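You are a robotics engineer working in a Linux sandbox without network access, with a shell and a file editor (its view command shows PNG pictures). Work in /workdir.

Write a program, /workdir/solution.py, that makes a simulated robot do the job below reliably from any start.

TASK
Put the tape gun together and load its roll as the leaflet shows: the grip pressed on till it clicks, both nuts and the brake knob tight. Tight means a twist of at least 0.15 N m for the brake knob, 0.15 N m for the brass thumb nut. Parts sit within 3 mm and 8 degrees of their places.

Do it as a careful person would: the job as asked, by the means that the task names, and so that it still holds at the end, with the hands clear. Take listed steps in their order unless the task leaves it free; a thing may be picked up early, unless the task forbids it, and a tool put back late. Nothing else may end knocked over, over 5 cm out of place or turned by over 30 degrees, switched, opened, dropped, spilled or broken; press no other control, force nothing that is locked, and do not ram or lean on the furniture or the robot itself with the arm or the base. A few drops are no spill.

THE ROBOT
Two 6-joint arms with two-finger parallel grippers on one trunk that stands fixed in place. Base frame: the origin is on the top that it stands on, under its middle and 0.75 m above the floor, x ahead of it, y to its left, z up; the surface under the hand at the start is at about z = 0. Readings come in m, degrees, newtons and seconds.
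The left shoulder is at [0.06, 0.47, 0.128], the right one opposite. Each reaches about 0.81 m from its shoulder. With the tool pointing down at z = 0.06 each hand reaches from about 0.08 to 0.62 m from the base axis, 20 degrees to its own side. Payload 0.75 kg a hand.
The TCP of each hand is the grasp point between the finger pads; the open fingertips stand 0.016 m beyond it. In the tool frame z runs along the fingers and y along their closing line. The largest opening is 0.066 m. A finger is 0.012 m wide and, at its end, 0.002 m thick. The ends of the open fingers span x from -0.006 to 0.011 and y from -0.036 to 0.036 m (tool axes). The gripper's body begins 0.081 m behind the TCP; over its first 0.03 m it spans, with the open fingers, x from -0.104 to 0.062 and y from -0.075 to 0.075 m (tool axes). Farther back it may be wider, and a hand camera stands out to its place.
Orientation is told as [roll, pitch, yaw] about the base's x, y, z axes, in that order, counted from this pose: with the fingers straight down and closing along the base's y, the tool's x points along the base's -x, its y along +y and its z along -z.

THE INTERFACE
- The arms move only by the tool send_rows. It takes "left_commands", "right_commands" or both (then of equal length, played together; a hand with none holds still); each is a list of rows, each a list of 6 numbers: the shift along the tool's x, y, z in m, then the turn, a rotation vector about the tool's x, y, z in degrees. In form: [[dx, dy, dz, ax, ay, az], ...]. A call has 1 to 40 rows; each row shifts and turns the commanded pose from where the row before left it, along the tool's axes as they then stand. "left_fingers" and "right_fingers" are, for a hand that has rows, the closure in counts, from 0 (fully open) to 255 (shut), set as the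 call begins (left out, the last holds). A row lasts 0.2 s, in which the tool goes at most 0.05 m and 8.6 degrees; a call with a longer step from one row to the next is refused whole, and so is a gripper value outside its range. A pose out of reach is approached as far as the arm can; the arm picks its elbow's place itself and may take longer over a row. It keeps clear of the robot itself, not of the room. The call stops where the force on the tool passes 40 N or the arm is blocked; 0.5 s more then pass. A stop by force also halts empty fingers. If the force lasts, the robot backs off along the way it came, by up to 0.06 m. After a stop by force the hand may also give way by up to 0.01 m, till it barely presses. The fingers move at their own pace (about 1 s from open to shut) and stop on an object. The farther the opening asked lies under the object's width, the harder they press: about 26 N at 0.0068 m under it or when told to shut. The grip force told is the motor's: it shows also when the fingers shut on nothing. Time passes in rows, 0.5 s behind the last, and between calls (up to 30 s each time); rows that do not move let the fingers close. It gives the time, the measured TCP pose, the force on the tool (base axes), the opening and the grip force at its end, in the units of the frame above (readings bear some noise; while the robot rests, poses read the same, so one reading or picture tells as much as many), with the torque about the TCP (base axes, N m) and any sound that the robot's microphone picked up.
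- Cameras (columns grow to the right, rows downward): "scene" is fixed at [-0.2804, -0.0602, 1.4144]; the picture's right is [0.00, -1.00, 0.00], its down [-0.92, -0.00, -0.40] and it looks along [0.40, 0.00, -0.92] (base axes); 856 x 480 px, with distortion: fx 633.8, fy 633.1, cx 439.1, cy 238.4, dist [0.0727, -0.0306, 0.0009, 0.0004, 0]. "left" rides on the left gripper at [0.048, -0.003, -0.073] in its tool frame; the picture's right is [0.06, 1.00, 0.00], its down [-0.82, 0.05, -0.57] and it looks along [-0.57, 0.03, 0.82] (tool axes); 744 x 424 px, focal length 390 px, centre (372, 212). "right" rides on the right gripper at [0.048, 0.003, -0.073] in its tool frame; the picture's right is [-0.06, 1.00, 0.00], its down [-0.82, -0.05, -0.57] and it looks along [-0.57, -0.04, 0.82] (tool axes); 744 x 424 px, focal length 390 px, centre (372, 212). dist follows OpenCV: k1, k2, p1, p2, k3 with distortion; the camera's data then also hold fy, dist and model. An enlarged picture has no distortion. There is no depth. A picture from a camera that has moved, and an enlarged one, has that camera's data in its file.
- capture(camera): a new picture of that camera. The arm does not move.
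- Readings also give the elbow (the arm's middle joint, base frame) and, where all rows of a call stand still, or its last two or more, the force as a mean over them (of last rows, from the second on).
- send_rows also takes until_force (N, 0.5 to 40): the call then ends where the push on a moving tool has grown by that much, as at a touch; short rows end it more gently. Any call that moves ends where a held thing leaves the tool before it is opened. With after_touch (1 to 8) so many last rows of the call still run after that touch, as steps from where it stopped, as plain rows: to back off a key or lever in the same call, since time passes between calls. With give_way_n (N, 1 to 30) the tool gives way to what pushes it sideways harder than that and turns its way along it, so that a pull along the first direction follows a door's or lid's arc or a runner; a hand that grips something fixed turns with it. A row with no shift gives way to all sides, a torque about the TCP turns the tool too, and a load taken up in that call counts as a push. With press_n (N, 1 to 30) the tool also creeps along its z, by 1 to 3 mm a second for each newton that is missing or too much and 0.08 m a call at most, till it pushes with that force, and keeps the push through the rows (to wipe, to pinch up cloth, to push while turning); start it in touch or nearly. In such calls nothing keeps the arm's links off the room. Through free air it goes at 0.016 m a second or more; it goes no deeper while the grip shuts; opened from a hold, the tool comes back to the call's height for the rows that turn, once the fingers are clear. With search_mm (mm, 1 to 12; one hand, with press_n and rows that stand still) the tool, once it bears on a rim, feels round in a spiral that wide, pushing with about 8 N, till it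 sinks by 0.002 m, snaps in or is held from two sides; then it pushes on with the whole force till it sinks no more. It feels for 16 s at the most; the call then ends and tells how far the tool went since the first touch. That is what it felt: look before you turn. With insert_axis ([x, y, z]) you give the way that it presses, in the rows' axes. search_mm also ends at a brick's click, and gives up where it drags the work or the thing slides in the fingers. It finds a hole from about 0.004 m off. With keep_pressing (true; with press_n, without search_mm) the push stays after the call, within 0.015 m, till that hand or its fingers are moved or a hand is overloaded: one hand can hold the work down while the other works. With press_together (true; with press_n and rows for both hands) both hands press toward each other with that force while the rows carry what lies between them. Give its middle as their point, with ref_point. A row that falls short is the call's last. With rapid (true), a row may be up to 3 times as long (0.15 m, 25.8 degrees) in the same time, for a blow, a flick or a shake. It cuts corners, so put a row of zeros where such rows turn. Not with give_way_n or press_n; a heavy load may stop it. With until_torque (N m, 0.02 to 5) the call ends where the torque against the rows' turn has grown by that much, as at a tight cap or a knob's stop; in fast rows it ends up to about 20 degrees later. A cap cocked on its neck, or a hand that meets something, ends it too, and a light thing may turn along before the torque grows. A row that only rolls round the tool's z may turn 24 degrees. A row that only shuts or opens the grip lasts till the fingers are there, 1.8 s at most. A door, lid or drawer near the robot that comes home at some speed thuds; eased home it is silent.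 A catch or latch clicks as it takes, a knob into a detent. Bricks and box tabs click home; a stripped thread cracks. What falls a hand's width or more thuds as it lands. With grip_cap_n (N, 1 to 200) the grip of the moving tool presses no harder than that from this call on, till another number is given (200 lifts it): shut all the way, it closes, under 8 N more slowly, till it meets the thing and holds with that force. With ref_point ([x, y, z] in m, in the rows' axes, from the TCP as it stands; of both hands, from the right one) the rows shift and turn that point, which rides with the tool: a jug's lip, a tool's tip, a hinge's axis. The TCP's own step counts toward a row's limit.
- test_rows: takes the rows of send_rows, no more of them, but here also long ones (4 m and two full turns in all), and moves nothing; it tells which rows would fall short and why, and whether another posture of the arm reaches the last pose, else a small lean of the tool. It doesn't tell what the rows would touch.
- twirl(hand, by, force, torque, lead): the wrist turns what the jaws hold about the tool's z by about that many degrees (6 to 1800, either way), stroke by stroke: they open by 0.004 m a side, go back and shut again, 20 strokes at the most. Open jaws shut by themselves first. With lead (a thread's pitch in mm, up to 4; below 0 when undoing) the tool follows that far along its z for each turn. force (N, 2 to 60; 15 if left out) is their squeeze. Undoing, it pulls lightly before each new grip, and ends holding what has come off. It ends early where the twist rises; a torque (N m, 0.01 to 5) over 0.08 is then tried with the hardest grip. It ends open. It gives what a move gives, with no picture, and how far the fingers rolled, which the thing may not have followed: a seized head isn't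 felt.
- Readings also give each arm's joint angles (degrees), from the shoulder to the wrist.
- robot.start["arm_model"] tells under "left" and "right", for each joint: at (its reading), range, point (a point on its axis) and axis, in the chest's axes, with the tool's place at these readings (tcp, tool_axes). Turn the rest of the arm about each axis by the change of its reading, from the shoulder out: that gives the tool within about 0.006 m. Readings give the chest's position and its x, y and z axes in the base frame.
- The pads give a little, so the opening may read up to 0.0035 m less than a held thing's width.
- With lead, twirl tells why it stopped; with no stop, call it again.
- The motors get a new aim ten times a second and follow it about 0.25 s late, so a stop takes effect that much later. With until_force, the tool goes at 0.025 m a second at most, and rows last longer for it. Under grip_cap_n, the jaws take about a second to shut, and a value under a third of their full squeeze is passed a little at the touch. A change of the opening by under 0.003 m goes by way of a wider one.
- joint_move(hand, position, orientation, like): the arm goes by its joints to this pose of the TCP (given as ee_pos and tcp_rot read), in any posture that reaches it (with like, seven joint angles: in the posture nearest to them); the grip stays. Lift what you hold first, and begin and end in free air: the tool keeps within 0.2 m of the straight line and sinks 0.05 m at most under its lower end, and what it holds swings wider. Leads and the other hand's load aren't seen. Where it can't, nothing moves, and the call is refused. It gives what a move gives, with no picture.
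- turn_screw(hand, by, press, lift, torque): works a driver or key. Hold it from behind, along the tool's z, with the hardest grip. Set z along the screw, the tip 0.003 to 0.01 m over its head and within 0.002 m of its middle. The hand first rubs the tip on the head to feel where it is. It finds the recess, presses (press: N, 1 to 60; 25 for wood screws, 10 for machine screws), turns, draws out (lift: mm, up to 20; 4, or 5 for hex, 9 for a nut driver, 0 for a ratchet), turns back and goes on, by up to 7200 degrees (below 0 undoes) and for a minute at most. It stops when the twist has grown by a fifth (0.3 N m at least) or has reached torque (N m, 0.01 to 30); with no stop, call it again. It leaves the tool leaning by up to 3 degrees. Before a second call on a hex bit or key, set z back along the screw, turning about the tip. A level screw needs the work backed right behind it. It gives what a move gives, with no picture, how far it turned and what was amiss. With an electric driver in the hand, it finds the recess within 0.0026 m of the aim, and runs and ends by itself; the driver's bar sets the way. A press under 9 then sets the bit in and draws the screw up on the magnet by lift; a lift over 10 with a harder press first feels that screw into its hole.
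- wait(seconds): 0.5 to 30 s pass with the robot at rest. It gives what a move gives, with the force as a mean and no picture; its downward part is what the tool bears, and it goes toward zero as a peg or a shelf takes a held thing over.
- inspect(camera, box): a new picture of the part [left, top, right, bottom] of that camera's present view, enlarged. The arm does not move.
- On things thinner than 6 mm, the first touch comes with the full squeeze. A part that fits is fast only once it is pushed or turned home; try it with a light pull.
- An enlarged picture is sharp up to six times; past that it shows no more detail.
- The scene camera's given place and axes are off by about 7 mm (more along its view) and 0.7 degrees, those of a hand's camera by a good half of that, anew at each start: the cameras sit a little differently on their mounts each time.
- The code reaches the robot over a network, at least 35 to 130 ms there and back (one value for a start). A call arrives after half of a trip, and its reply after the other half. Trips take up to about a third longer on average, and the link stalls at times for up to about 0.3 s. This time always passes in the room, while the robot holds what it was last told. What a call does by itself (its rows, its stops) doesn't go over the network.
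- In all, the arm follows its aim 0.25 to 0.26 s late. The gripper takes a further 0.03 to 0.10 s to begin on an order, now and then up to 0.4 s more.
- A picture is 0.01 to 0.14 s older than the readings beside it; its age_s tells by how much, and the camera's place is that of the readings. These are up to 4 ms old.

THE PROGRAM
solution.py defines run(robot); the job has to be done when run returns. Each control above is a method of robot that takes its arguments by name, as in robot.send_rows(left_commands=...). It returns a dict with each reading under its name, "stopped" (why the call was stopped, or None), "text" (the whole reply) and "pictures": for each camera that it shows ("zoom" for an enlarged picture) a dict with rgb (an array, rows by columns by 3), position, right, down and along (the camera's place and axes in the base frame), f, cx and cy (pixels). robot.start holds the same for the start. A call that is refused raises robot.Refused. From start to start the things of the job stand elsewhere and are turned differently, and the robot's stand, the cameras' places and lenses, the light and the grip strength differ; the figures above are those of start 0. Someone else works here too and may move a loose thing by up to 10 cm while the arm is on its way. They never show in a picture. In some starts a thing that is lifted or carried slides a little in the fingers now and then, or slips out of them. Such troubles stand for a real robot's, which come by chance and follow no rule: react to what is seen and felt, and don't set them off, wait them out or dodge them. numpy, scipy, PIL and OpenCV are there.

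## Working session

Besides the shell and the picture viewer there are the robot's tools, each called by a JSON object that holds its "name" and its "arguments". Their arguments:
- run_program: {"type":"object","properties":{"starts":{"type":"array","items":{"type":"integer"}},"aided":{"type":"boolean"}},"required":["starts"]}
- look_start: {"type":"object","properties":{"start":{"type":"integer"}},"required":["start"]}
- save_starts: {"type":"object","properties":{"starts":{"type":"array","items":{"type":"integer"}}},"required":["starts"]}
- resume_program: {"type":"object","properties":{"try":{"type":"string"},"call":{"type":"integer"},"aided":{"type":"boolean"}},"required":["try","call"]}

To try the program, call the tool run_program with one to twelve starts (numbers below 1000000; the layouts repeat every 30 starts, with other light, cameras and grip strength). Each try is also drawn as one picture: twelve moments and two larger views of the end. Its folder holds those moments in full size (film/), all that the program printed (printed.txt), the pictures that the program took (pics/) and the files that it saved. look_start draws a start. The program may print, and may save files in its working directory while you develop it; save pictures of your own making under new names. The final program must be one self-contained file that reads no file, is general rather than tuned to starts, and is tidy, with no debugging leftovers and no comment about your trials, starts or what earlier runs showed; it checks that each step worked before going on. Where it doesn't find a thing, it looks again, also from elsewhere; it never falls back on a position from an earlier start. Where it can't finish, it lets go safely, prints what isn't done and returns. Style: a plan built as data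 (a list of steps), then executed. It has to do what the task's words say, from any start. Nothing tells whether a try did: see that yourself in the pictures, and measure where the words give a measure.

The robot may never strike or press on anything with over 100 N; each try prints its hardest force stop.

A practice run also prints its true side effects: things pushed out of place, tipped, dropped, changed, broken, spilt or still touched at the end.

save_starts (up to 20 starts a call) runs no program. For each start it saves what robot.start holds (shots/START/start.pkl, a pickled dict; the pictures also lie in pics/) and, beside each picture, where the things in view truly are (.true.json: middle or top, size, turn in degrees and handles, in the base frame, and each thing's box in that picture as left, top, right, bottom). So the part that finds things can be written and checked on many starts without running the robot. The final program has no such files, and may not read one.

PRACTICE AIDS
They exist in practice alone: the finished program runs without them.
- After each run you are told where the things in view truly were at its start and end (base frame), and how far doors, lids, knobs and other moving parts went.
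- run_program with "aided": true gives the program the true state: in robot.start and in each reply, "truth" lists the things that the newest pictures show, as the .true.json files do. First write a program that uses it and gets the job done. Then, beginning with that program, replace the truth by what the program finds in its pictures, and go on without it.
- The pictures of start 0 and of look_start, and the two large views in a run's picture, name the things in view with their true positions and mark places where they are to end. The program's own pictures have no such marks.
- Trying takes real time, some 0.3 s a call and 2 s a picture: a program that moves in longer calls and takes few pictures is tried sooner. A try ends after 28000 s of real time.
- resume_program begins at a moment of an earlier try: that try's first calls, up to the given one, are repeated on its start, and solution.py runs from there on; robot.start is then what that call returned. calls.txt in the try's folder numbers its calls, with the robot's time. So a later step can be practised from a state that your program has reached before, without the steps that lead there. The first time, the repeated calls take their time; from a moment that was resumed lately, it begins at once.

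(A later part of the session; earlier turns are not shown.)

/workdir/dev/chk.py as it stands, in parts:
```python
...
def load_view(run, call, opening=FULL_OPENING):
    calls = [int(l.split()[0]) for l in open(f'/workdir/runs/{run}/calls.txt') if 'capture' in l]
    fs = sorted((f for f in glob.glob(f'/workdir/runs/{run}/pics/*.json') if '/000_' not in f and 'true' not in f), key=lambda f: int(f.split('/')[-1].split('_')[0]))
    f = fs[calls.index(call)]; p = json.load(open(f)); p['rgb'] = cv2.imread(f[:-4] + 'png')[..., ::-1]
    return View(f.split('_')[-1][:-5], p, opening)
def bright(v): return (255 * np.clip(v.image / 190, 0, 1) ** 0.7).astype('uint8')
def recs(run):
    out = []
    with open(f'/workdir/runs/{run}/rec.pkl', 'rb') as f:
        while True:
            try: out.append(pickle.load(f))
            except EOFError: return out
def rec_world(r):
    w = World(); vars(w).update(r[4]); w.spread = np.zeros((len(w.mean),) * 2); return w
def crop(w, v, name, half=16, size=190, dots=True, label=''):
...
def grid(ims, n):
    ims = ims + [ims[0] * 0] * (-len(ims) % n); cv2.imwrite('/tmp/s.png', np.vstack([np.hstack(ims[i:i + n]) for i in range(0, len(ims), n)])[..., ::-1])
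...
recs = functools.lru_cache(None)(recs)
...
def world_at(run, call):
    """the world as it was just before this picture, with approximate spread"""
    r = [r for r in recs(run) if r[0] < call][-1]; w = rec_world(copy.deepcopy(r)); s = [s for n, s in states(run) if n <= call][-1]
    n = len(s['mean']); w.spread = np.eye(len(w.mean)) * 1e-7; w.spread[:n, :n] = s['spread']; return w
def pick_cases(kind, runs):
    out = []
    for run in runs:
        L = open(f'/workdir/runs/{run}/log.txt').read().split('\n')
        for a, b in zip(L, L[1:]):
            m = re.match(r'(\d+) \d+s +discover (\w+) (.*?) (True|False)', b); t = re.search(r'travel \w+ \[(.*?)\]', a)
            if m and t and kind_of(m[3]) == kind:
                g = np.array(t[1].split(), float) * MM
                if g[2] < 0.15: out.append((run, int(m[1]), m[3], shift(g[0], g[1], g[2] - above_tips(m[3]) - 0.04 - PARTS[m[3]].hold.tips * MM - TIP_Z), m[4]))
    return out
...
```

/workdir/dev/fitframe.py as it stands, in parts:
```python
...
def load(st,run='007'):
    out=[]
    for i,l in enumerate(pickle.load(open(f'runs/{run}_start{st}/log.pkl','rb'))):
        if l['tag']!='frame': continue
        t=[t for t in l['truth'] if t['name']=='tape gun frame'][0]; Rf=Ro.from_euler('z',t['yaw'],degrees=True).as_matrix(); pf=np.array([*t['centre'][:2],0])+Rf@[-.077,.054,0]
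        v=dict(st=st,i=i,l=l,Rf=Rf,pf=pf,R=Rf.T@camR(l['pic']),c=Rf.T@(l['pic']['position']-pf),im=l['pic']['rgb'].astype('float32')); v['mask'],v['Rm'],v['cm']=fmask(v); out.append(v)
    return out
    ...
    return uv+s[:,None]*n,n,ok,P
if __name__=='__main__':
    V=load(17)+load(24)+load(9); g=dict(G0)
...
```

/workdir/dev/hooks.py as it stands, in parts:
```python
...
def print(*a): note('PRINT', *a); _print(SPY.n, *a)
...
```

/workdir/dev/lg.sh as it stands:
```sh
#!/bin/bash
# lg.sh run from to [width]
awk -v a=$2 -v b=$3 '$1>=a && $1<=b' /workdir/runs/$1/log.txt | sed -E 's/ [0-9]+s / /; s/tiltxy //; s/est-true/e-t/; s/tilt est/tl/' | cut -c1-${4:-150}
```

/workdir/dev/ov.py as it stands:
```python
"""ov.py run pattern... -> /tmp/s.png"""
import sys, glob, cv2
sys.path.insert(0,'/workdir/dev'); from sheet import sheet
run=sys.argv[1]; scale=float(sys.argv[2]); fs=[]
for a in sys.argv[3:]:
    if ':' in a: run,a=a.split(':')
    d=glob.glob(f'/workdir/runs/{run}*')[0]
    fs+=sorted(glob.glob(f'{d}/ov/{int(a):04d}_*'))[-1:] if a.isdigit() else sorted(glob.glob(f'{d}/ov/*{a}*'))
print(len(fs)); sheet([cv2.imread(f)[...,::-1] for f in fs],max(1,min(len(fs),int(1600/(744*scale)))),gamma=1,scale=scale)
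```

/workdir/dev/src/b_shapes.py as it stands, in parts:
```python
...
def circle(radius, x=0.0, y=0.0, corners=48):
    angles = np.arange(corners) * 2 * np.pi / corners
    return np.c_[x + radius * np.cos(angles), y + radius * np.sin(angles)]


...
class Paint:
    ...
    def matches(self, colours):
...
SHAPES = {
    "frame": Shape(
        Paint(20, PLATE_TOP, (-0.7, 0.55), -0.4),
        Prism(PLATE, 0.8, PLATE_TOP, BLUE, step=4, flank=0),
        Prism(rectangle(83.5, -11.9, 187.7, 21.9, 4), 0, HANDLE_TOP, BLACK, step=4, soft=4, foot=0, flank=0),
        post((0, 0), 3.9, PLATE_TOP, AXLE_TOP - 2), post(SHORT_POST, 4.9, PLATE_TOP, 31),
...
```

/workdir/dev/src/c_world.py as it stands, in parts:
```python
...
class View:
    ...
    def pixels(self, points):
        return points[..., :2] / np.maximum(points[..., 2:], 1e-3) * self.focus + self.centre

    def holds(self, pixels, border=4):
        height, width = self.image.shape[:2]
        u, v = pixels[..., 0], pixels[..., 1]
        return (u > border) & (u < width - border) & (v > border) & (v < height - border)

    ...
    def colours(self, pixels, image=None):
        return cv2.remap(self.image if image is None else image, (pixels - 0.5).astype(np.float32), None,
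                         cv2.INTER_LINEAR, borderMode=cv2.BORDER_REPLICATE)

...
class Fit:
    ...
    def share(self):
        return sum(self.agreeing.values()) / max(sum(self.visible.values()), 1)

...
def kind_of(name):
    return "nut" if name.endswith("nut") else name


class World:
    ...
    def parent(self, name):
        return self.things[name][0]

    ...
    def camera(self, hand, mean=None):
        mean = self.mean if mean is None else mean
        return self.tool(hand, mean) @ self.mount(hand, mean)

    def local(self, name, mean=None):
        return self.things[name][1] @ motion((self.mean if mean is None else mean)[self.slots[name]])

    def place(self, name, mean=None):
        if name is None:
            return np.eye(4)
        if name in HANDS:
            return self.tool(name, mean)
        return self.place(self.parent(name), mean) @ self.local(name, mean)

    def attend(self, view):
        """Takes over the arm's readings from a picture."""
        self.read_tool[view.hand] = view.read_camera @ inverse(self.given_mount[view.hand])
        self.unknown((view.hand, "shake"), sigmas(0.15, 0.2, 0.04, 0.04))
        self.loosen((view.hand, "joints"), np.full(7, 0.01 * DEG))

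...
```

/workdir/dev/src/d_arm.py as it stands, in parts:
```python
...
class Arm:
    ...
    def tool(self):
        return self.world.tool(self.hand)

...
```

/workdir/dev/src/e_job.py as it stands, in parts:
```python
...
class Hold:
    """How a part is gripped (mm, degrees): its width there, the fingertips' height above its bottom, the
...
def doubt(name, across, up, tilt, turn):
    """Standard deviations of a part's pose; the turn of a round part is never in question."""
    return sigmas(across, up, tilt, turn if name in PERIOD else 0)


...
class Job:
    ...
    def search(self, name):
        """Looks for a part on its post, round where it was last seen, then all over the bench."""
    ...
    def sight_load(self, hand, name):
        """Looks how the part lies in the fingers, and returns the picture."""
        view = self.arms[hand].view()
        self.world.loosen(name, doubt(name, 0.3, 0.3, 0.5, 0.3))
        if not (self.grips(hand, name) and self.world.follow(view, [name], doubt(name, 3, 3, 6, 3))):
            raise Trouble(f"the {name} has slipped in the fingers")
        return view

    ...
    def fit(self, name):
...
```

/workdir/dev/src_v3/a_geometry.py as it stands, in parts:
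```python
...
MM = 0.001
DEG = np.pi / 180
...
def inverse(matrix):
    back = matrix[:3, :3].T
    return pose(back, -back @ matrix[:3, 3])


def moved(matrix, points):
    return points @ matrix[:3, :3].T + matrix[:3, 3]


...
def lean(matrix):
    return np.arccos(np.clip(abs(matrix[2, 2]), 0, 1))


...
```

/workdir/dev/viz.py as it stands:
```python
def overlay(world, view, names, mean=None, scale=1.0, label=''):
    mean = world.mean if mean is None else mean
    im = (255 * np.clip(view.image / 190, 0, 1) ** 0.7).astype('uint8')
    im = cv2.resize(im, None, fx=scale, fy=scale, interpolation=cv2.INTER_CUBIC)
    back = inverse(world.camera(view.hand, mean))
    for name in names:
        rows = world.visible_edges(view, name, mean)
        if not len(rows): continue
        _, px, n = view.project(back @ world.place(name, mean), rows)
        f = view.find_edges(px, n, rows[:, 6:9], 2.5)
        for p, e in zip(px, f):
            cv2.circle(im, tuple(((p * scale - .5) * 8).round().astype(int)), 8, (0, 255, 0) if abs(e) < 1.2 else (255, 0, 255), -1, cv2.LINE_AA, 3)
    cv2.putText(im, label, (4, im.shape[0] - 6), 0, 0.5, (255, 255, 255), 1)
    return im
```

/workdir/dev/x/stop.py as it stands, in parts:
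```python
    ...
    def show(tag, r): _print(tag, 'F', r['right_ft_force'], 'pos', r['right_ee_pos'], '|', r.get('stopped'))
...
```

View /tmp/s.png

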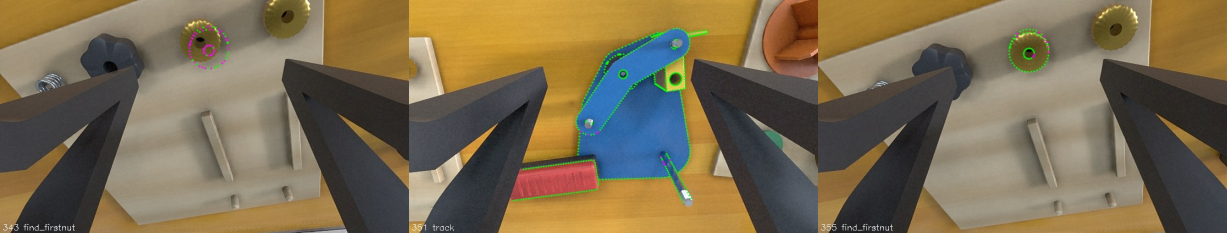

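```bash
cd /workdir; cat > /tmp/a.py <<'E'
exec(open('/workdir/dev/chk.py').read())
RUNS=[f'020_start{s}' for s in range(30,42)]+[f'025_start{s}' for s in range(42,54)]+[f'028_start{s}' for s in range(54,66)]
import collections
res=collections.defaultdict(list)
for run in RUNS:
    R=recs(run); seen=set()
    for r in R:
        call,hand,opening,names,_,truth=r
        w=rec_world(r)
        ks=[n for n in names if n in w.things and w.parent(n) is None and n!='frame']
        if not ks: continue
        try: v=load_view(run,call,opening)
        except Exception as e: continue
        for n in ks:
            p=SHAPES[kind_of(n)].paint
            ring=np.c_[circle(p.radius,corners=6),np.full(6,p.z)]*MM
            px=v.pixels(moved(inverse(w.camera(hand))@w.place(n),ring))
            col=v.colours(px[None])[0]; logs=np.log(col+3)
            res[kind_of(n)].append((int((p.matches(col)&v.holds(px)).sum()),np.median(logs.mean(1))-np.log(80),np.median(logs[:,0]-logs[:,1])+.1,np.median(logs[:,2]-logs[:,1])-.1,run,call))
    recs.cache_clear()
for k,a in res.items():
    m=np.array([x[:4] for x in a]); print(k,len(a),'match hist',np.bincount(m[:,0].astype(int),minlength=7),'bright',np.percentile(m[:,1],[0,5,50,95,100]).round(2),'r',np.percentile(m[:,2],[0,50,100]).round(2),'b',np.percentile(m[:,3],[0,50,100]).round(2),SHAPES[k].paint.hue,SHAPES[k].paint.brightness)
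run='028_start56'; w=world_at(run,355); v=load_view(run,355); w.attend(v); p=SHAPES['nut'].paint
ring=np.c_[circle(p.radius,corners=6),np.full(6,p.z)]*MM; px=v.pixels(moved(inverse(w.camera('right'))@w.place('first nut'),ring)); col=v.colours(px[None])[0]; logs=np.log(col+3)
print(col, logs.mean(1)-np.log(80), logs[:,0]-logs[:,1]+.1, logs[:,2]-logs[:,1]-.1, p.matches(col))
E
cat dev/core.py | head -20; time python3 /tmp/a.py
```

```text
import glob, pickle, json, os, sys, time
for _f in sorted(glob.glob('/workdir/dev/src/*.py')) + ['/workdir/dev/viz.py']: exec(compile(open(_f).read(), _f, 'exec'))
sys.path.insert(0, '/workdir/dev')
from sheet import sheet
np.set_printoptions(precision=2, suppress=True, linewidth=200)
def read_pose(r, h): return pose(Rotation.from_euler('xyz', r[h + '_tcp_rot'], degrees=True).as_matrix(), r[h + '_ee_pos']) @ DOWN
TRUE = {'tape gun frame': ('frame', (-77, 54)), 'red grip shell': ('grip', (0, 0)), 'white guide roller': ('guide roller', (0, 0)), 'black press roller': ('press roller', (0, 0)), 'yellow tape wiper': ('wiper', (11, 0)), 'blue side bar': ('side bar', (5, -10)), 'brass thumb nut': ('nut', (0, 0)), 'green brake washer': ('washer', (0, 0)), 'orange roll hub': ('hub', (0, 0)), 'brown tape roll': ('roll', (0, 0)), 'white retaining disc': ('disc', (0, 0)), 'brake spring': ('spring', (0, 0)), 'brake knob': ('knob', (0, 0))}
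def truth_poses(truth):
    out = {}
    for t in truth:
        if t['name'] in TRUE:
            n, o = TRUE[t['name']]
            if n == 'nut': n = 'second nut' if 'first nut' in out else 'first nut'
            out[n] = upright((*t['centre'][:2], t['foot_top_z'][0]), t['yaw'] * DEG) @ shift(o[0] * MM, o[1] * MM)
    return out
grip 145 match hist [  0   0   0   0   0   2 143] bright [-0.68 -0.61 -0.44 -0.32 -0.24] r [1.05 1.14 1.28] b [-0.08  0.01  0.1 ] (1.1, 0.05) -0.4
guide roller 144 match hist [  0   0   0   0   2   1 141] bright [-0.08  0.14  0.38  0.62  0.67] r [-0.1  -0.03  0.06] b [-0.08  0.01  0.09] (0, 0) 0.5
press roller 152 match hist [  0   0   0   5   9  13 125] bright [-1.55 -1.41 -1.05 -0.76 -0.58] r [-0.23 -0.08  0.11] b [-0.09  0.11  0.22] (-0.06, 0.12) -0.75
wiper 248 match hist [  0   0   0   0   0   1 247] bright [-0.52 -0.35 -0.07  0.17  0.22] r [0.1  0.19 0.39] b [-1.37 -1.19 -0.55] (0.2, -1.05) -0.1
side bar 140 match hist [  0   1   1   2   3  13 120] bright [-1.02 -0.98 -0.77 -0.43 -0.41] r [-1.46 -1.02 -0.76] b [0.5  0.59 0.67] (-0.7, 0.55) -0.35
nut 558 match hist [ 13  21  42 192 112  56 122] bright [-1.23 -0.9  -0.69 -0.33 -0.04] r [0.01 0.25 0.31] b [-1.27 -1.06 -0.02] (0.25, -0.95) 0
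spring 148 match hist [ 2  3 12 10 20 26 75] bright [-0.52 -0.34 -0.07  0.49  0.67] r [-0.2  -0.03  0.05] b [-0.09  0.03  0.13] (0, 0) 0.45
knob 142 match hist [  0   0   1   1   0   4 136] bright [-1.48 -1.31 -0.97 -0.7  -0.63] r [-0.26 -0.09  0.02] b [-0.    0.1   0.23] (-0.08, 0.13) -0.7
washer 84 match hist [ 0  0  0  0  0  0 84] bright [-0.67 -0.6  -0.42 -0.32 -0.23] r [-1.04 -0.83 -0.67] b [-0.46 -0.36 -0.28] (-0.8, -0.35) -0.4
hub 122 match hist [  0   0   0   0   0   0 122] bright [-0.49 -0.36 -0.09  0.01  0.11] r [0.59 0.7  0.78] b [-0.85 -0.67 -0.51] (0.7, -0.65) -0.1
roll 86 match hist [ 0  0  3  7 16 28 32] bright [-0.6  -0.5  -0.36 -0.23 -0.11] r [0.03 0.39 0.5 ] b [-0.68 -0.49 -0.16] (0.4, -0.57) -0.35
disc 87 match hist [ 0  0  0  1 27 23 36] bright [-0.43  0.06  0.3   0.59  0.65] r [-0.13 -0.01  0.07] b [-0.09  0.01  0.09] (0, 0) 0.5
[[54.28 44.14 14.82]
 [49.89 40.49 11.71]
 [44.01 34.91 10.  ]
 [53.49 43.57 13.53]
 [43.64 34.89 10.7 ]
 [51.95 42.92 13.06]] [-0.79 -0.91 -1.03 -0.82 -1.02 -0.85] [0.29 0.3  0.31 0.29 0.31 0.28] [-1.07 -1.18 -1.17 -1.14 -1.12 -1.15] [False False False False False False]
real	0m39.521s
user	0m31.523s
sys	0m1.470s
```

```bash
cd /workdir; dev/lg.sh 028_start59 296 332 170 | grep -v "frame in None\|side bar in"; python3 dev/ov.py 028_start59 0.55 301 306 310 319 329 331 352 430
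```

```text
296 track right fits 1 first nut 0.99/71, right 0.73/57
296 first nut in None [196.1 -233.7 9.6] [-0.1 0.] yaw -15.0 e-t [8.1 0.3 1.6] tl 0.1 true 0 yaw -90.0
297 fingers 36.0 -> 36.0 0.0
298 approach miss [-0.8 -0.4 -1.5] turn [0. 0.2 -0.2] push -0.4 aside [-1.4 1.3] w 36.0 F [0. 0.6 1.4]
301 sink miss [-0. -0.4 -2.4] turn [0.1 0.1 -0.3] push -1.1 aside [-0.8 1.1] w 36.0 F [-0.6 0.9 1.5]
302 track right fits 1 first nut 0.88/63
302 first nut in None [196.1 -233.7 9.6] [-0. 0.] yaw -15.0 e-t [8.1 0.3 1.6] tl 0.0 true 0 yaw -90.0
307 settle miss [-0.3 0.4 0.7] turn [0.4 0.1 0.1] push -9.0 aside [1.8 4.4] w 36.0 F [2.2 2.4 -2.2]
308 fingers 0.0 -> 22.3 22.9
309 lift 25 z 65.0 push -11.0
310 PRINT start the first nut: the first nut has slipped in the fingers
311 ! send_rows stopped in row 1 (right hand): the held thing left the tool; the commanded pose is now the measured one []
313 fingers 12.0 -> 12.0 0.0
314 lift 40 z 121.7 push -7.8
315 fingers 66.0 -> 66.0 0.0
317 travel right [203.6 17.1 177.5] yaw 0 floor 101 miss [-1. 0.8 2.]
318 track right fits 14 frame 0.98/125, grip 1.00/78, press roller 1.00/49, wiper 0.99/87, side bar 0.92/105
319 travel right [220. -360. 240.] yaw -0 floor 101 miss [-1.5 -3.6 3.8]
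321 travel left [204.4 -4.3 150.9] yaw -10 floor 100 miss [-1.4 -1.2 3.6]
322 track left fits 2 frame 1.00/84, grip 0.99/90, press roller 0.91/25, wiper 1.00/82, side bar 0.72/83
322 track left fits 1 ~first nut 0.27/19
322 first nut in frame [75. -72. 63.] [0. 0.] yaw -0.0 e-t [52.1 179.3 55.] tl 0.1 true 0 yaw -90.0
322 track left fits 1 ~first nut 0.27/19
322 first nut in frame [75. -72. 67.] [0. 0.] yaw -0.0 e-t [52.1 179.3 59.] tl 0.1 true 0 yaw -90.0
322 track left fits 1 ~first nut 0.19/13
322 first nut in frame [75. -72. 71.] [0. 0.] yaw -0.0 e-t [52.1 179.3 63.] tl 0.1 true 0 yaw -90.0
323 travel left [204.6 32.7 165.7] yaw -55 floor 100 miss [-1.6 2.1 19.7]
324 track left fits 2 frame 0.98/56, grip 1.00/91, press roller 0.96/21, wiper 1.00/66, side bar 0.92/92
324 track left fits 1 ~first nut 0.22/16
324 first nut in frame [75. -72. 63.] [0. 0.] yaw -0.0 e-t [51.8 179.5 55.] tl 0.1 true 0 yaw -90.0
324 track left fits 1 ~first nut 0.16/12
324 first nut in frame [75. -72. 67.] [0. 0.] yaw -0.0 e-t [51.8 179.5 59.] tl 0.1 true 0 yaw -90.0
324 track left fits 1 ~first nut 0.21/15
324 first nut in frame [75. -72. 71.] [0. 0.] yaw -0.0 e-t [51.8 179.5 63.] tl 0.1 true 0 yaw -90.0
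325 travel left [219. -22.7 195.] yaw 25 floor 100 miss [0.9 -0.9 6.4]
326 track left fits 2 frame 0.97/127, grip 0.90/53, press roller 0.98/28, wiper 1.00/28, side bar 0.81/65
326 track left fits 1 ~first nut 0.61/38
326 first nut in frame [75. -72. 63.] [0. 0.] yaw -0.0 e-t [52.1 178.8 55.] tl 0.1 true 0 yaw -90.0
326 track left fits 1 ~first nut 0.53/38
326 first nut in frame [75. -72. 67.] [0. 0.] yaw -0.0 e-t [52.1 178.8 59.] tl 0.1 true 0 yaw -90.0
326 track left fits 1 ~first nut 0.26/18
326 first nut in frame [75. -72. 71.] [0. 0.] yaw -0.0 e-t [52.1 178.8 63.] tl 0.1 true 0 yaw -90.0
327 travel left [220. 360. 240.] yaw -0 floor 120 miss [-0.8 1.6 2.4]
328 travel right [160.5 -228.8 190.7] yaw -0 floor 52 miss [0.8 4.6 4.2]
329 discover right first nut True 0.77/55 [200.8 -267.4 7.2] e-t [7.8 1.6 -0.8] tl 0.0 true 180 yaw 104.0
329 discover right spring False None 
329 discover right knob True 0.99/70 [192.3 -298.6 9.5] e-t [8.3 1.4 1.5] tl 0.1 true 0 yaw -88.0
330 travel right [200.8 -267.4 75.5] yaw -90 floor 51 miss [0.7 0.7 4.]
331 discover right first nut False 0.44/31 
331 PRINT start the first nut: the first nut is not where it was
3
```

```bash
cd /workdir; cat > /tmp/b.py <<'E'
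exec(open('/workdir/dev/chk.py').read())
ims=[]
for a in sys.argv[2:]:
    if ':' in a: run,a=a.split(':')
    im=bright(load_view(run,int(a))); cv2.putText(im,f'{run[-2:]}:{a}',(5,415),0,0.6,(255,255,255),1); s=float(sys.argv[1]); ims.append(cv2.resize(im,None,fx=s,fy=s,interpolation=cv2.INTER_AREA))
grid(ims,int(1560/(744*s)))
E
cp /tmp/b.py dev/raw.py; python3 dev/raw.py 0.7 028_start59:310 329 331 430; dev/lg.sh 028_start57 470 500 150 | grep -v "frame in None\|first nut in\|track"; dev/lg.sh 028_start62 528 537 150;  grep "discover.*second nut" runs/028_start62/log.txt runs/028_start57/log.txt | cut -c1-170
```

```text
474 settle miss [-0.1 -0.8 0.7] turn [-0.5 -0. 0.1] push -14.1 aside [1.3 -4.5] w 35.9 F [0.1 -0.6 -0.9]
475 fingers 0.0 -> 22.1 31.9
477 lift 25 z 48.5 push -26.5
478 PRINT start the second nut: the second nut has slipped in the fingers
481 lift 56 z 105.0 push -26.3
482 ! send_rows stopped in row 2 (left hand): the held thing left the tool; the commanded pose is now the measured one []
482 PRINT start the second nut: the left arm was stopped: stopped in row 2 (left hand): the held thing left the tool; the commanded pose is now the me
484 fingers 12.0 -> 11.9 0.1
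485 lift 40 z 166.6 push -7.6
486 fingers 66.0 -> 65.6 0.0
489 travel left [220. 360. 240.] yaw -0 floor 100 miss [-0.9 0.7 2.7]
491 travel right [234.1 19. 168.7] yaw 0 floor 102 miss [-0.9 1.1 5.5]
493 travel right [220. -360. 240.] yaw -0 floor 103 miss [-1.3 -2.6 4.5]
494 travel left [191.4 95.3 164.3] yaw -10 floor 100 miss [0.2 -2.3 4.2]
495 second nut in frame [-5. -128. 63.] [0. 0.] yaw -0.0 e-t [-35.7 89.7 0.] tl 0.1 true 0 yaw -111.0
495 second nut in frame [-5. -128. 67.] [0. 0.] yaw -0.0 e-t [-35.7 89.7 4.] tl 0.1 true 0 yaw -111.0
495 second nut in frame [-5. -128. 71.] [0. 0.] yaw -0.0 e-t [-35.7 89.8 8.] tl 0.1 true 0 yaw -111.0
496 travel left [193.4 134.9 178.7] yaw -55 floor 100 miss [-1.2 1.9 13.]
497 second nut in frame [-5. -128. 63.] [0. 0.] yaw -0.0 e-t [-35.2 89.7 0.] tl 0.1 true 0 yaw -111.0
497 second nut in frame [-5. -128. 67.] [0. 0.] yaw -0.0 e-t [-35.2 89.7 4.] tl 0.1 true 0 yaw -111.0
497 second nut in frame [-5. -128. 71.] [0. 0.] yaw -0.0 e-t [-35.2 89.7 8.] tl 0.1 true 0 yaw -111.0
498 travel left [207.4 76.1 208.7] yaw 25 floor 100 miss [2.3 -2.4 6.3]
499 second nut in frame [-5. -128. 63.] [0. 0.] yaw -0.0 e-t [-35.5 89.4 0.] tl 0.1 true 0 yaw -111.0
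499 second nut in frame [-5. -128. 67.] [0. 0.] yaw -0.0 e-t [-35.5 89.4 4.] tl 0.1 true 0 yaw -111.0
499 second nut in frame [-5. -128. 71.] [0. 0.] yaw -0.0 e-t [-35.5 89.4 8.] tl 0.1 true 0 yaw -111.0
500 travel left [220. 360. 240.] yaw -0 floor 99 miss [-0.3 2.2 3.6]
532 settle miss [0.6 0.4 0.3] turn [0.3 -0.2 -0.] push -4.2 aside [1.6 3.6] w 35.6 F [-0.2 1. -0.3]
533 fingers 0.0 -> 22.3 29.2
534 lift 25 z 62.5 push -12.9
535 track right fits 12 second nut 0.75/42
535 second nut in right [-0.3 -0. 19.3] [-0. -0.5] yaw 0.1 e-t [4. 1.3 1.8] tl 1.2 true 1 yaw -90.0
536 ! send_rows stopped in row 8 (right hand): the held thing left the tool; the commanded pose is now the measured one []
536 PRINT start the second nut: the right arm was stopped: stopped in row 8 (right hand): the held thing left the tool; the commanded pose is now the 
runs/028_start62/log.txt:17 51s discover right second nut True 0.91/66 [192. -168.7 2.8] est-true [-8. 11.3 -5.2] tilt est 0.0 true 0 yaw -90.0
runs/028_start62/log.txt:520 840s discover right second nut True 0.99/71 [202. -179.7 9.5] est-true [4. 1.3 1.5] tilt est 0.1 true 0 yaw -91.0
runs/028_start62/log.txt:555 899s discover right second nut True 1.00/27 [197.5 -156.2 8.1] est-true [5.5 1.8 0.1] tilt est 0.1 true 0 yaw -90.0
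runs/028_start62/log.txt:557 903s discover right second nut True 0.94/68 [197.3 -157. 9.2] est-true [5.3 1. 1.2] tilt est 0.1 true 0 yaw -90.0
runs/028_start62/log.txt:586 945s discover left second nut True 0.97/70 [170.3 -51.1 1.3] est-true [7.3 1.9 1.3] tilt est 0.0 true 0 yaw -91.0
runs/028_start62/log.txt:624 1010s discover right second nut True 0.97/70 [147.9 -101.4 -1.3] est-true [5.9 2.6 -1.3] tilt est 0.1 true 180 yaw 41.0
runs/028_start62/log.txt:626 1014s discover right second nut True 0.73/52 [147.6 -102.7 -3.3] est-true [5.6 1.3 -3.3] tilt est 0.1 true 180 yaw 41.0
runs/028_start62/log.txt:660 1065s discover left second nut True 0.74/53 [170.5 -53.3 -3.2] est-true [7.5 1.7 -3.2] tilt est 0.0 true 180 yaw 38.0
runs/028_start62/log.txt:720 1174s discover left second nut True 0.84/48 [193.6 80.2 59.2] est-true [7.6 3.2 -3.8] tilt est 0.1 true 180 yaw -166.0
runs/028_start62/log.txt:777 1279s discover left second nut True 0.83/48 [188. 82. 59.7] est-true [8. 3. -3.3] tilt est 0.0 true 180 yaw 65.0
runs/028_start62/log.txt:831 1371s discover left second nut True 0.85/49 [186.2 83.2 59.] est-true [8.2 2.2 -4.] tilt est 0.1 true 180 yaw -111.0
runs/028_start57/log.txt:17 48s discover right second nut True 0.97/71 [197.8 -177.5 3.6] est-true [-2.2 2.5 -4.4] tilt est 0.1 true 0 yaw -90.0
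runs/028_start57/log.txt:437 669s discover right second nut True 0.98/70 [196. -181.8 9.] est-true [-2. -0.8 1.] tilt est 0.1 true 0 yaw -90.0
runs/028_start57/log.txt:461 700s discover left second nut True 0.93/67 [168.7 -22.9 1.6] est-true [0.7 -0.9 1.6] tilt est 0.0 true 0 yaw -86.0
runs/028_start57/log.txt:502 765s discover right second nut True 0.81/59 [200.7 -67.7 1.9] est-true [-1.3 1.3 1.9] tilt est 0.0 true 180 yaw 171.0
runs/028_start57/log.txt:505 774s discover left second nut True 0.72/52 [202.6 -69.5 -2.4] est-true [0.6 -0.5 -2.4] tilt est 0.1 true 180 yaw 171.0
runs/028_start57/log.txt:566 881s discover left second nut True 0.88/48 [230. 97.4 59.8] est-true [3. 0.4 -3.2] tilt est 0.1 true 180 yaw -16.0
runs/028_start57/log.txt:622 979s discover left second nut True 0.90/47 [231.4 99.9 59.7] est-true [2.4 -0.1 -3.3] tilt est 0.1 true 180 yaw -147.0
runs/028_start57/log.txt:653 1028s discover left second nut False 0.33/24 
runs/028_start57/log.txt:655 1031s discover left second nut False 0.35/25 
runs/028_start57/log.txt:657 1034s discover left second nut False 0.37/27 
runs/028_start57/log.txt:659 1038s discover left second nut False 0.66/25 
runs/028_start57/log.txt:661 1042s discover left second nut False 0.50/10 
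runs/028_start57/log.txt:664 1049s discover right second nut False 0.58/33 
runs/028_start57/log.txt:666 1053s discover right second nut False 0.64/37 
runs/028_start57/log.txt:669 1060s discover left second nut False 0.21/15 
runs/028_start57/log.txt:671 1063s discover left second nut False 0.39/27 
runs/028_start57/log.txt:674 1069s discover right second nut True 0.81/19 [201. -278.1 8.7] est-true [-61. -290.1 -54.3] tilt est 0.0 true 0 yaw -113.0
runs/028_start57/log.txt:676 1074s discover right second nut False 0.27/17 
```

View /tmp/s.png

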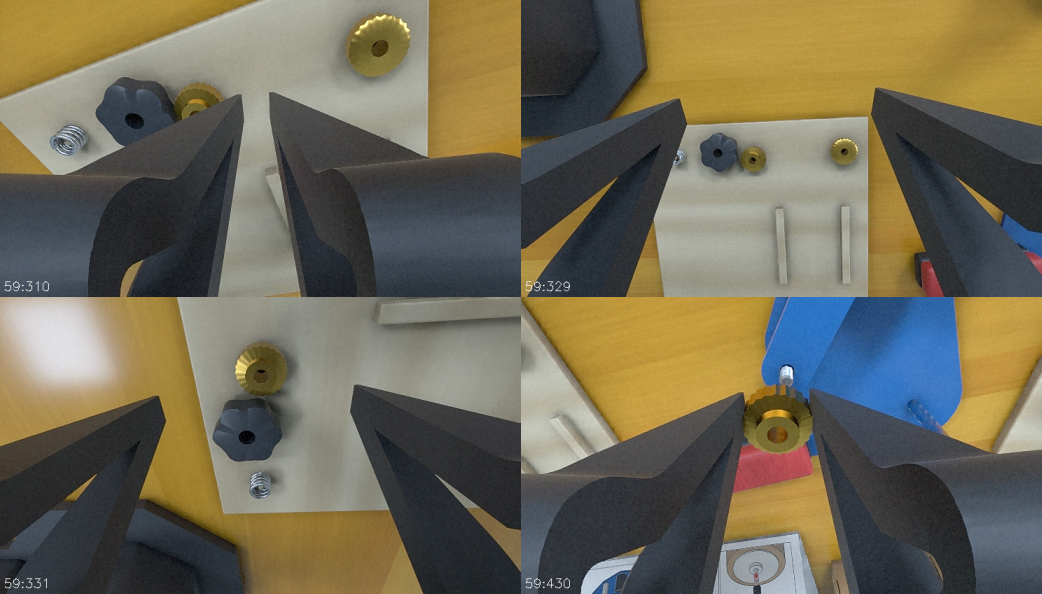

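```bash
cd /workdir; cat > dev/slides2.py <<'E'
import sys,glob,re,numpy as np,collections
rows=collections.defaultdict(list)
for run in sorted(sum([glob.glob(f'/workdir/runs/{p}*') for p in sys.argv[1:]],[])):
    cur=None; closed=False; name=None
    for l in open(run+'/log.txt'):
        m=re.match(r'\d+ \d+s +(.*) in None',l)
        if m and m[1]!='frame': name=m[1]
        if ' fingers ' in l:
            closed=' fingers 0.0' in l
            if not closed: cur=None
            else: force=l.split()[-1]
        if re.search(r' lift 25 ',l) and closed: cur=dict(run=run[14:17]+'_'+run[-2:],call=l.split()[0],t=int(l.split()[1][:-1]),p=[],ev=[],force=force); rows[name.split()[-1] if 'nut' in name else name].append(cur)
        if cur is None: continue
        m=re.match(r'(\d+) (\d+)s +(.*) in (left|right) \[(.*?)\] tiltxy \[(.*?)\]',l)
        if m: cur['p'].append(np.array((m[5]+' '+m[6]).split(),float))
        if 'left the tool' in l and 'PRINT' not in l: cur['ev'].append(f'OUT@{l.split()[0]}+{int(l.split()[1][:-1])-cur["t"]}s')
        if 'has slipped' in l: cur['ev'].append(f'slipped@{l.split()[0]}+{int(l.split()[1][:-1])-cur["t"]}s')
for n,a in rows.items():
    z=np.median([c['p'][0][2] for c in a if c['p']]); print('==',n,len(a),'z',z)
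    for c in a:
        P=np.array(c['p']).reshape(-1,5)
        odd=len(P) and (np.abs(P[:,2]-z).max()>2.3 or np.abs(P[:,:2]-P[0,:2]).max()>2 or np.abs(P[:,3:]).max()>6)
        if c['ev'] or odd: print('  ',c['run'],c['call'],c['force'],c['ev'],'dz',np.round(P[:4,2]-z,1).tolist(),'x',P[:3,0].tolist(),'tilt',np.abs(P[:,3:]).max(initial=0))
E
python3 dev/slides2.py 020 025 028
```

```text
== grip 36 z 18.95
== guide roller 36 z 47.849999999999994
== press roller 37 z 48.3
   025_52 163 24.7 [] dz [2.1, 2.2, 2.2, 2.3] x [2.6, 2.5, 2.5] tilt 0.5
== wiper 69 z 47.8
   020_32 198 21.8 ['slipped@199+0s'] dz [] x [] tilt 0.0
   025_43 246 32.4 ['OUT@266+24s'] dz [7.1, 7.1, 7.1, 7.1] x [1.8, 1.9, 1.9] tilt 0.9
   025_44 246 33.0 [] dz [-2.7, -2.7, -2.7, -2.7] x [2.5, 2.5, 2.6] tilt 0.6
   028_59 195 23.1 [] dz [3.6] x [2.4] tilt 1.1
== side bar 34 z 16.65
   020_31 270 26.2 [] dz [-0.5, -0.0, 0.1] x [3.5, 0.4, 0.3] tilt 0.2
   028_57 275 32.4 [] dz [1.5, 1.2, 1.2] x [2.9, 0.5, 0.5] tilt 0.3
== nut 85 z 19.3
   020_30 485 20.2 ['OUT@487+3s'] dz [-1.3] x [-0.4] tilt 1.5
   020_39 513 32.7 ['OUT@515+4s'] dz [-0.6] x [-0.6] tilt 0.4
   025_42 334 29.3 ['slipped@335+0s'] dz [] x [] tilt 0.0
   025_53 337 30.9 ['OUT@340+4s'] dz [0.5] x [-0.0] tilt 0.1
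   028_57 477 31.9 ['slipped@478+0s', 'OUT@482+6s'] dz [] x [] tilt 0.0
   028_57 633 32.9 ['slipped@634+0s', 'OUT@635+2s'] dz [] x [] tilt 0.0
   028_58 526 33.0 ['slipped@527+0s'] dz [] x [] tilt 0.0
   028_59 309 22.9 ['slipped@310+0s', 'OUT@311+2s'] dz [] x [] tilt 0.0
   028_59 426 23.0 ['slipped@430+8s'] dz [0.0] x [-1.3] tilt 0.3
   028_62 534 29.2 ['OUT@536+4s'] dz [0.0] x [-0.3] tilt 0.5
   028_62 601 29.5 ['OUT@604+3s'] dz [0.1] x [-0.1] tilt 0.3
== washer 16 z 15.9
   020_40 715 33.2 [] dz [2.5, 2.3, 2.4] x [3.6, 3.7, 3.7] tilt 1.1
== hub 28 z 59.0
   020_33 657 26.1 ['slipped@658+0s', 'OUT@659+1s'] dz [] x [] tilt 0.0
   028_61 739 22.1 ['OUT@742+4s'] dz [0.4] x [3.7] tilt 0.5
== roll 16 z 49.0
   020_30 854 20.2 [] dz [-0.3, 9.6, 10.3] x [3.3, 2.8, 2.9] tilt 1.1
   020_33 753 25.7 ['slipped@754+0s', 'OUT@755+1s'] dz [] x [] tilt 0.0
   028_61 825 22.0 ['OUT@828+3s'] dz [-0.8] x [3.0] tilt 0.1
== disc 16 z 20.3
   028_55 805 33.2 ['OUT@808+4s'] dz [-0.8] x [2.7] tilt 0.1
   028_61 912 21.9 ['slipped@913+0s', 'OUT@914+1s'] dz [] x [] tilt 0.0
== spring 37 z 18.95
   020_30 949 19.7 [] dz [0.1] x [0.6] tilt 9.4
   020_30 979 19.8 [] dz [4.8, 0.8, 0.4, 0.2] x [0.3, 0.3, 0.4] tilt 13.8
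   020_30 1076 19.8 [] dz [3.4, 3.7, 1.2, 1.2] x [-0.1, -0.2, -1.2] tilt 10.8
   020_30 1168 19.8 [] dz [1.9, 4.4, 4.2, 4.2] x [2.8, -0.8, -0.7] tilt 18.6
   020_31 974 25.7 [] dz [11.6] x [-4.6] tilt 7.9
   020_31 1007 25.8 [] dz [2.4, 0.2, 0.2] x [1.3, 2.6, 2.5] tilt 9.1
   020_33 921 26.3 [] dz [15.3, 15.3, 15.7] x [-4.3, -3.5, -3.3] tilt 21.5
   020_34 864 33.0 [] dz [1.7] x [0.4] tilt 8.3
   020_34 898 32.8 [] dz [17.4, 24.7, 25.3] x [-5.8, -9.0, -9.3] tilt 21.8
   020_40 917 32.9 [] dz [1.8] x [4.2] tilt 17.1
   020_40 945 33.1 [] dz [3.2, 2.7, 2.2] x [1.1, 1.3, 1.5] tilt 17.5
   020_41 841 27.7 [] dz [11.2] x [-3.7] tilt 9.3
   028_58 985 33.3 [] dz [-1.1, -1.8, -2.3] x [2.4, 2.9, 3.3] tilt 0.9
   028_60 908 31.1 ['slipped@926+30s'] dz [-1.4, -1.9, -4.0] x [3.0, 3.9, 4.9] tilt 3.8
   028_60 960 31.2 ['slipped@983+33s'] dz [-0.2, -0.6, -2.4, -6.4] x [3.2, 3.7, 4.9] tilt 5.2
   028_61 1031 21.9 ['slipped@1059+43s'] dz [-0.1, -2.1, -2.1, -1.8] x [2.9, 4.6, 4.4] tilt 2.7
   028_61 1094 21.6 ['slipped@1098+5s'] dz [-1.6] x [2.9] tilt 0.2
   028_61 1133 22.3 ['slipped@1134+0s', 'OUT@1135+1s'] dz [] x [] tilt 0.0
   028_63 875 32.0 [] dz [-1.2, -4.5, -4.4] x [3.1, 5.4, 5.2] tilt 1.7
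   028_64 960 24.4 ['slipped@966+8s'] dz [0.6, 0.2] x [3.6, 4.0] tilt 0.4
   028_64 1004 24.0 ['slipped@1038+55s'] dz [0.1, -3.0, -2.8, -2.9] x [3.1, 5.5, 5.0] tilt 3.1
== knob 33 z 19.0
```

```bash
cd /workdir; cat > dev/rawc.py <<'E'
exec(open('/workdir/dev/chk.py').read())
ims=[]; x0,y0,x1,y1,s=eval(sys.argv[1])
for a in sys.argv[2:]:
    if ':' in a: run,a=a.split(':')
    im=cv2.resize(bright(load_view(run,int(a)))[y0:y1,x0:x1],None,fx=s,fy=s,interpolation=cv2.INTER_CUBIC); cv2.putText(im,f'{run[-2:]}:{a}',(5,im.shape[0]-6),0,0.5,(255,255,255),1); ims.append(im)
grid(ims,int(1560/((x1-x0)*s)))
E
python3 dev/rawc.py '(290,90,450,260,1.6)' 028_start57:478 028_start58:527 025_start42:335 028_start62:535 028_start61:913 1098 1059 028_start60:926 983 028_start64:966 1038 028_start63:876
```

```text
(no output)
```

View /tmp/s.png

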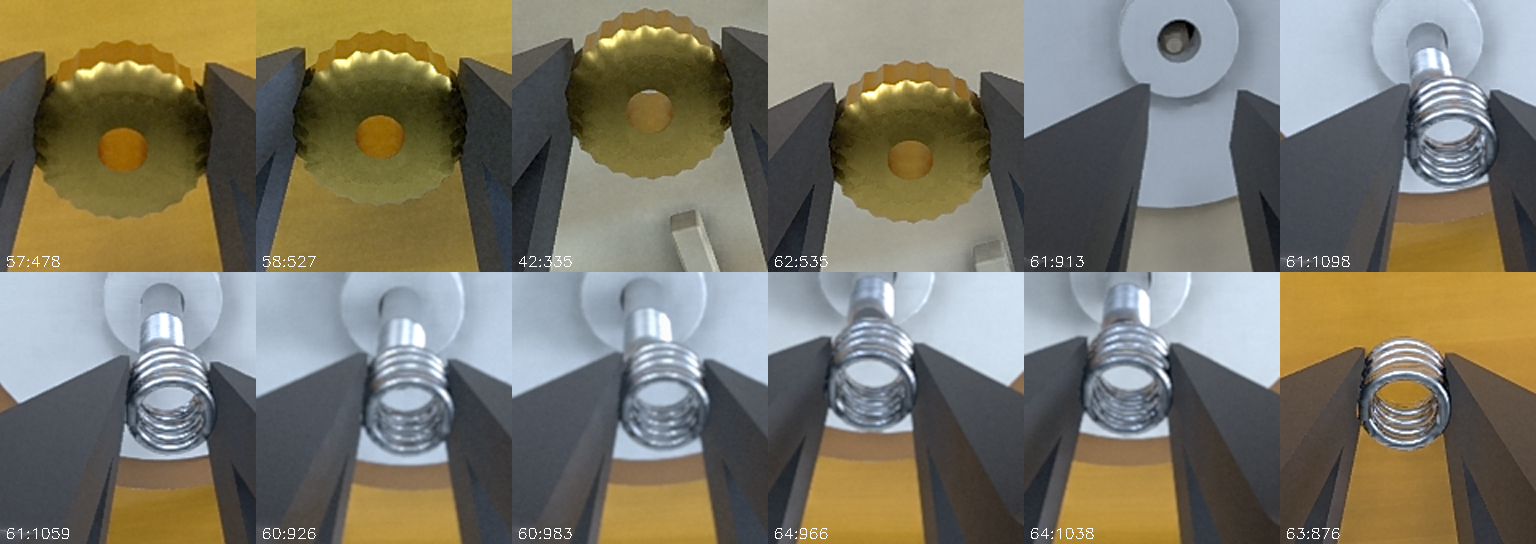

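View /workdir/shots/3/pics/000_scene.png

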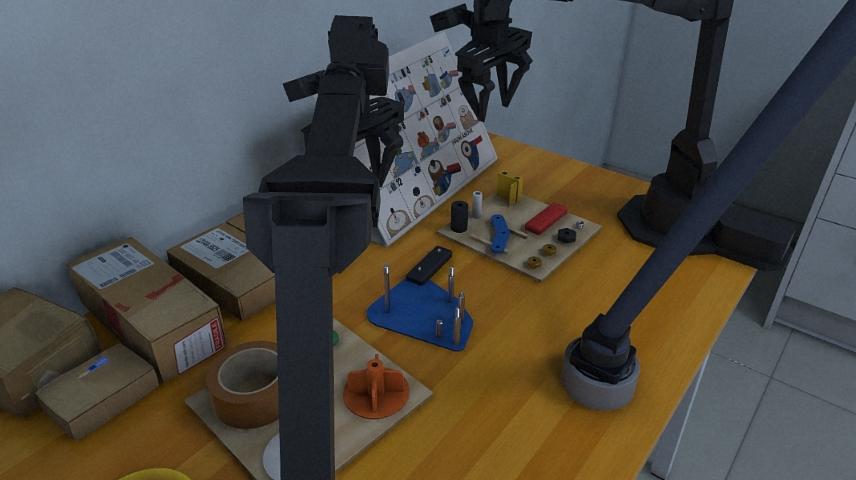

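```bash
cd /workdir; python3 - <<'E'
import pickle,glob,json,collections,numpy as np
s=pickle.load(open('shots/3/start.pkl','rb')); print([(round(j['at']),j['range']) for j in s['arm_model']['right']['joints']] if 'joints' in s['arm_model']['right'] else s['arm_model']['right'])
D=collections.defaultdict(list)
for f in glob.glob('shots/*/pics/000_scene.true.json'):
    t=json.load(open(f)); t=t['things'] if isinstance(t,dict) and 'things' in t else t
    for x in t: D[x['name']].append([*x['centre'],*x.get('size',[0,0,0])])
for k,a in D.items():
    a=np.array(a); print(k,len(a),a[:,:3].min(0).round(2),a[:,:3].max(0).round(2),a[:,3:].mean(0).round(3))
E
```

```text
{'at': [49.84, 6.01, 0.0, 72.54, 0.08, 101.97, 49.74], 'range': [[-175.0, 175.0], [-104.0, 70.0], [0.0, 0.0], [2.0, 178.0], [-175.0, 175.0], [-105.0, 126.0], [-175.0, 175.0]], 'point': [[0.06, -0.47, -0.048], [0.06, -0.47, 0.0], [0.06, -0.47, 0.0], [0.1185, -0.4007, 0.2921], [0.2449, -0.2509, 0.3318], [0.3081, -0.176, 0.3517], [0.3073, -0.1766, 0.2469]], 'axis': [[0.0, 0.0, 1.0], [-0.7643, 0.6449, 0.0], [0.0, 0.0, 0.0], [-0.7643, 0.6449, 0.0], [0.6321, 0.7491, 0.1985], [-0.7644, 0.6447, 0.0014], [-0.007, -0.0061, -1.0]], 'slides': [False, False, False, False, False, False, False], 'tcp': [0.3068, -0.1772, 0.152], 'tool_axes': [[-1.0, -0.0012, 0.0062], [-0.0013, 1.0, -0.0061], [-0.0062, -0.0061, -1.0]]}
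tape gun frame 30 [ 0.24 -0.02  0.05] [0.31 0.02 0.05] [0.222 0.176 0.096]
green brake washer 30 [0.29 0.18 0.02] [0.39 0.21 0.02] [0.04  0.04  0.004]
orange roll hub 30 [0.17 0.21 0.04] [0.26 0.24 0.04] [0.09  0.09  0.053]
brown tape roll 30 [0.29 0.31 0.03] [0.38 0.34 0.03] [0.11  0.11  0.048]
white retaining disc 30 [0.18 0.34 0.01] [0.26 0.37 0.01] [0.086 0.086 0.01 ]
brake spring 27 [ 0.18 -0.34  0.01] [ 0.2  -0.33  0.01] [0.014 0.014 0.012]
black press roller 30 [ 0.34 -0.2   0.03] [ 0.38 -0.17  0.03] [0.032 0.032 0.052]
white guide roller 30 [ 0.35 -0.25  0.03] [ 0.38 -0.23  0.03] [0.018 0.018 0.052]
yellow tape wiper 30 [ 0.34 -0.34  0.03] [ 0.37 -0.32  0.03] [0.038 0.05  0.052]
blue side bar 30 [ 0.27 -0.21  0.02] [ 0.3  -0.2   0.02] [0.104 0.08  0.006]
brake knob 29 [ 0.17 -0.29  0.02] [ 0.2  -0.28  0.02] [0.034 0.034 0.016]
brass thumb nut 59 [ 0.17 -0.24  0.02] [ 0.21 -0.17  0.02] [0.024 0.024 0.013]
red grip shell 30 [ 0.24 -0.32  0.02] [ 0.26 -0.3   0.02] [0.105 0.034 0.016]
roller board 30 [ 0.26 -0.27  0.01] [ 0.29 -0.25  0.01] [0.22  0.23  0.022]
reel board 10 [0.24 0.27 0.01] [0.32 0.29 0.01] [0.24  0.23  0.024]
tape gun leaflet 15 [ 0.52 -0.36  0.13] [ 0.57 -0.24  0.13] [0.42  0.193 0.265]
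gashed adapter box lid 9 [0.59 0.05 0.05] [0.59 0.05 0.05] [0. 0. 0.]
flat adapter box lid 1 [0.59 0.17 0.05] [0.59 0.17 0.05] [0. 0. 0.]
```

```bash
cd /workdir; rm -rf dev/src_v4; cp -r dev/src dev/src_v4; cat > dev/t_hand.py <<'E'
"""replays the in-hand looks of one kind of part"""
exec(open('/workdir/dev/chk.py').read())
ALL=[f'020_start{s}' for s in range(30,42)]+[f'025_start{s}' for s in range(42,54)]+[f'028_start{s}' for s in range(54,66)]
def carries(kind, runs=ALL):
    for run in runs:
        caps=[int(l.split()[0]) for l in open(f'/workdir/runs/{run}/calls.txt') if 'capture' in l]
        closed=False; cur=None; name=hand=None
        for l in open(f'/workdir/runs/{run}/log.txt'):
            if not l[0].isdigit(): continue
            n=int(l.split()[0]); m=re.match(r'\d+ \d+s +track (\w+) fits \d+ ~?(.*?) \d',l)
            if m and cur is None: hand,name=m[1],m[2]
            if ' fingers ' in l: closed=' fingers 0.0' in l; width=float(l.split()[-2])*MM if closed else width if cur else 0
            if cur and (' fingers ' in l or 'left the tool' in l or 'has slipped' in l):
                if kind_of(cur[0])==kind: yield run,*cur[:2],cur[3],[c for c in caps if cur[2]<c<=n]
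                cur=None
            if re.search(r' lift 25 ',l) and closed and cur is None: cur=name,hand,n,width
def replay(run,name,hand,width,calls,hold,ims=None):
    out=[]; base=inverse(hold.tool()); mean=np.zeros(6); spread=np.diag(doubt(name,0.8,0.8,1.2,2)**2)
    for c in calls:
        w=world_at(run,c); w.spread*=0; v=load_view(run,c,width); w.read_tool[hand]=v.read_camera@inverse(w.given_mount[hand]); w.things[name]=hand,base; s=w.slots[name]; w.mean[s]=mean; w.spread[np.ix_(s,s)]=spread
        class A: opening=width; view=staticmethod(lambda: v)
        j=Job.__new__(Job); j.world=w; j.arms={hand:A}
        try: j.sight_load(hand,name); ok=True
        except Trouble: ok=False
        mean,spread=w.mean[s],w.spread[np.ix_(s,s)]; f=w.fit(v,[name],3); L=w.local(name); out.append((c,ok,f.share(),*((L-base)[:3,3]/MM),lean(L)/DEG))
        if ims is not None: ims[c]=crop(w,v,name,half=1.5*SHAPES[kind_of(name)].radius/MM+4,label=f'{run[-2:]}:{c} {f.share():.2f}')
    return out
if __name__=='__main__':
    kind=sys.argv[1]; show=[]; tot=[]
    for run,name,hand,width,calls in carries(kind,[r for r in ALL if r[:3] in sys.argv[2]]):
        if not calls: continue
        ims={}; o=replay(run,name,hand,width,calls,Hold(24,3.5,along=0) if kind=='nut' else Hold(14,3),ims); a=np.array(o,float); tot.append(a)
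        odd=not a[:,1].all() or np.ptp(a[:,3])>0.7 or np.abs(a[:,5]).max()>2 or a[:,6].max()>3.5
        if odd: print(run[-2:],calls[0],'ok',a[:,1].astype(int),'sh',a[:,2].min().round(2),'x',a[:,3].round(1),'z',a[:,5].round(1),'tilt',a[:,6].max().round(1)); show.append(ims[int(a[a[:,2].argmin(),0])])
    a=np.vstack(tot); print(len(tot),'carries',len(a),'looks; failed',int((a[:,1]==0).sum()),'share pct',np.percentile(a[:,2],[0,5,25,50]))
    if show: grid(show[:24],8)
E
time python3 dev/t_hand.py nut 020,025,028 2>&1 | tail -30
```

```text
31 323 ok [1 1 1 1 1 1 1 1 1] sh 0.8 x [ 0.2  0.2  0.2  0.5  0.4  0.3  0.1 -0.6 -0.6] z [-0.9 -1.  -1.  -0.5 -0.3 -0.2 -0.   0.9  0.8] tilt 2.2
36 312 ok [0 1 1] sh 0.21 x [0.  1.4 1.3] z [0.  0.1 0.3] tilt 1.0
36 631 ok [0] sh 0.63 x [0.] z [0.] tilt 0.0
39 316 ok [1 1 1] sh 0.74 x [0.7 0.7 0.7] z [-0.4 -0.4 -0.5] tilt 4.0
39 482 ok [1] sh 0.75 x [0.7] z [0.6] tilt 4.4
41 486 ok [0 1 1] sh 0.56 x [ 0.  -0.3 -0.4] z [0.  1.5 1.5] tilt 0.9
45 353 ok [0 1 1] sh 0.57 x [0.  1.3 1.3] z [ 0.  -0.2 -0.2] tilt 1.5
49 352 ok [0 1 1] sh 0.44 x [ 0.  -1.3 -1.3] z [ 0.  -2.2 -2.2] tilt 1.0
50 472 ok [1] sh 0.77 x [0.9] z [-1.6] tilt 4.9
54 406 ok [1 1 1] sh 0.7 x [2.  1.1 1.2] z [-1.7 -1.1 -1.2] tilt 3.8
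57 522 ok [0 0 0] sh 0.34 x [0. 0. 0.] z [0. 0. 0.] tilt 0.0
57 634 ok [0] sh 0.19 x [0.] z [0.] tilt 0.0
59 310 ok [0] sh 0.25 x [0.] z [0.] tilt 0.0
62 734 ok [0 1 1] sh 0.4 x [ 0.  -2.9 -3. ] z [ 0.  -1.3 -1.3] tilt 17.0
62 847 ok [0 0 0] sh 0.26 x [0. 0. 0.] z [0. 0. 0.] tilt 0.0
85 carries 212 looks; failed 14 share pct [0.19 0.5  0.68 0.77]
real	2m32.983s
user	4m59.579s
sys	0m0.944s
```

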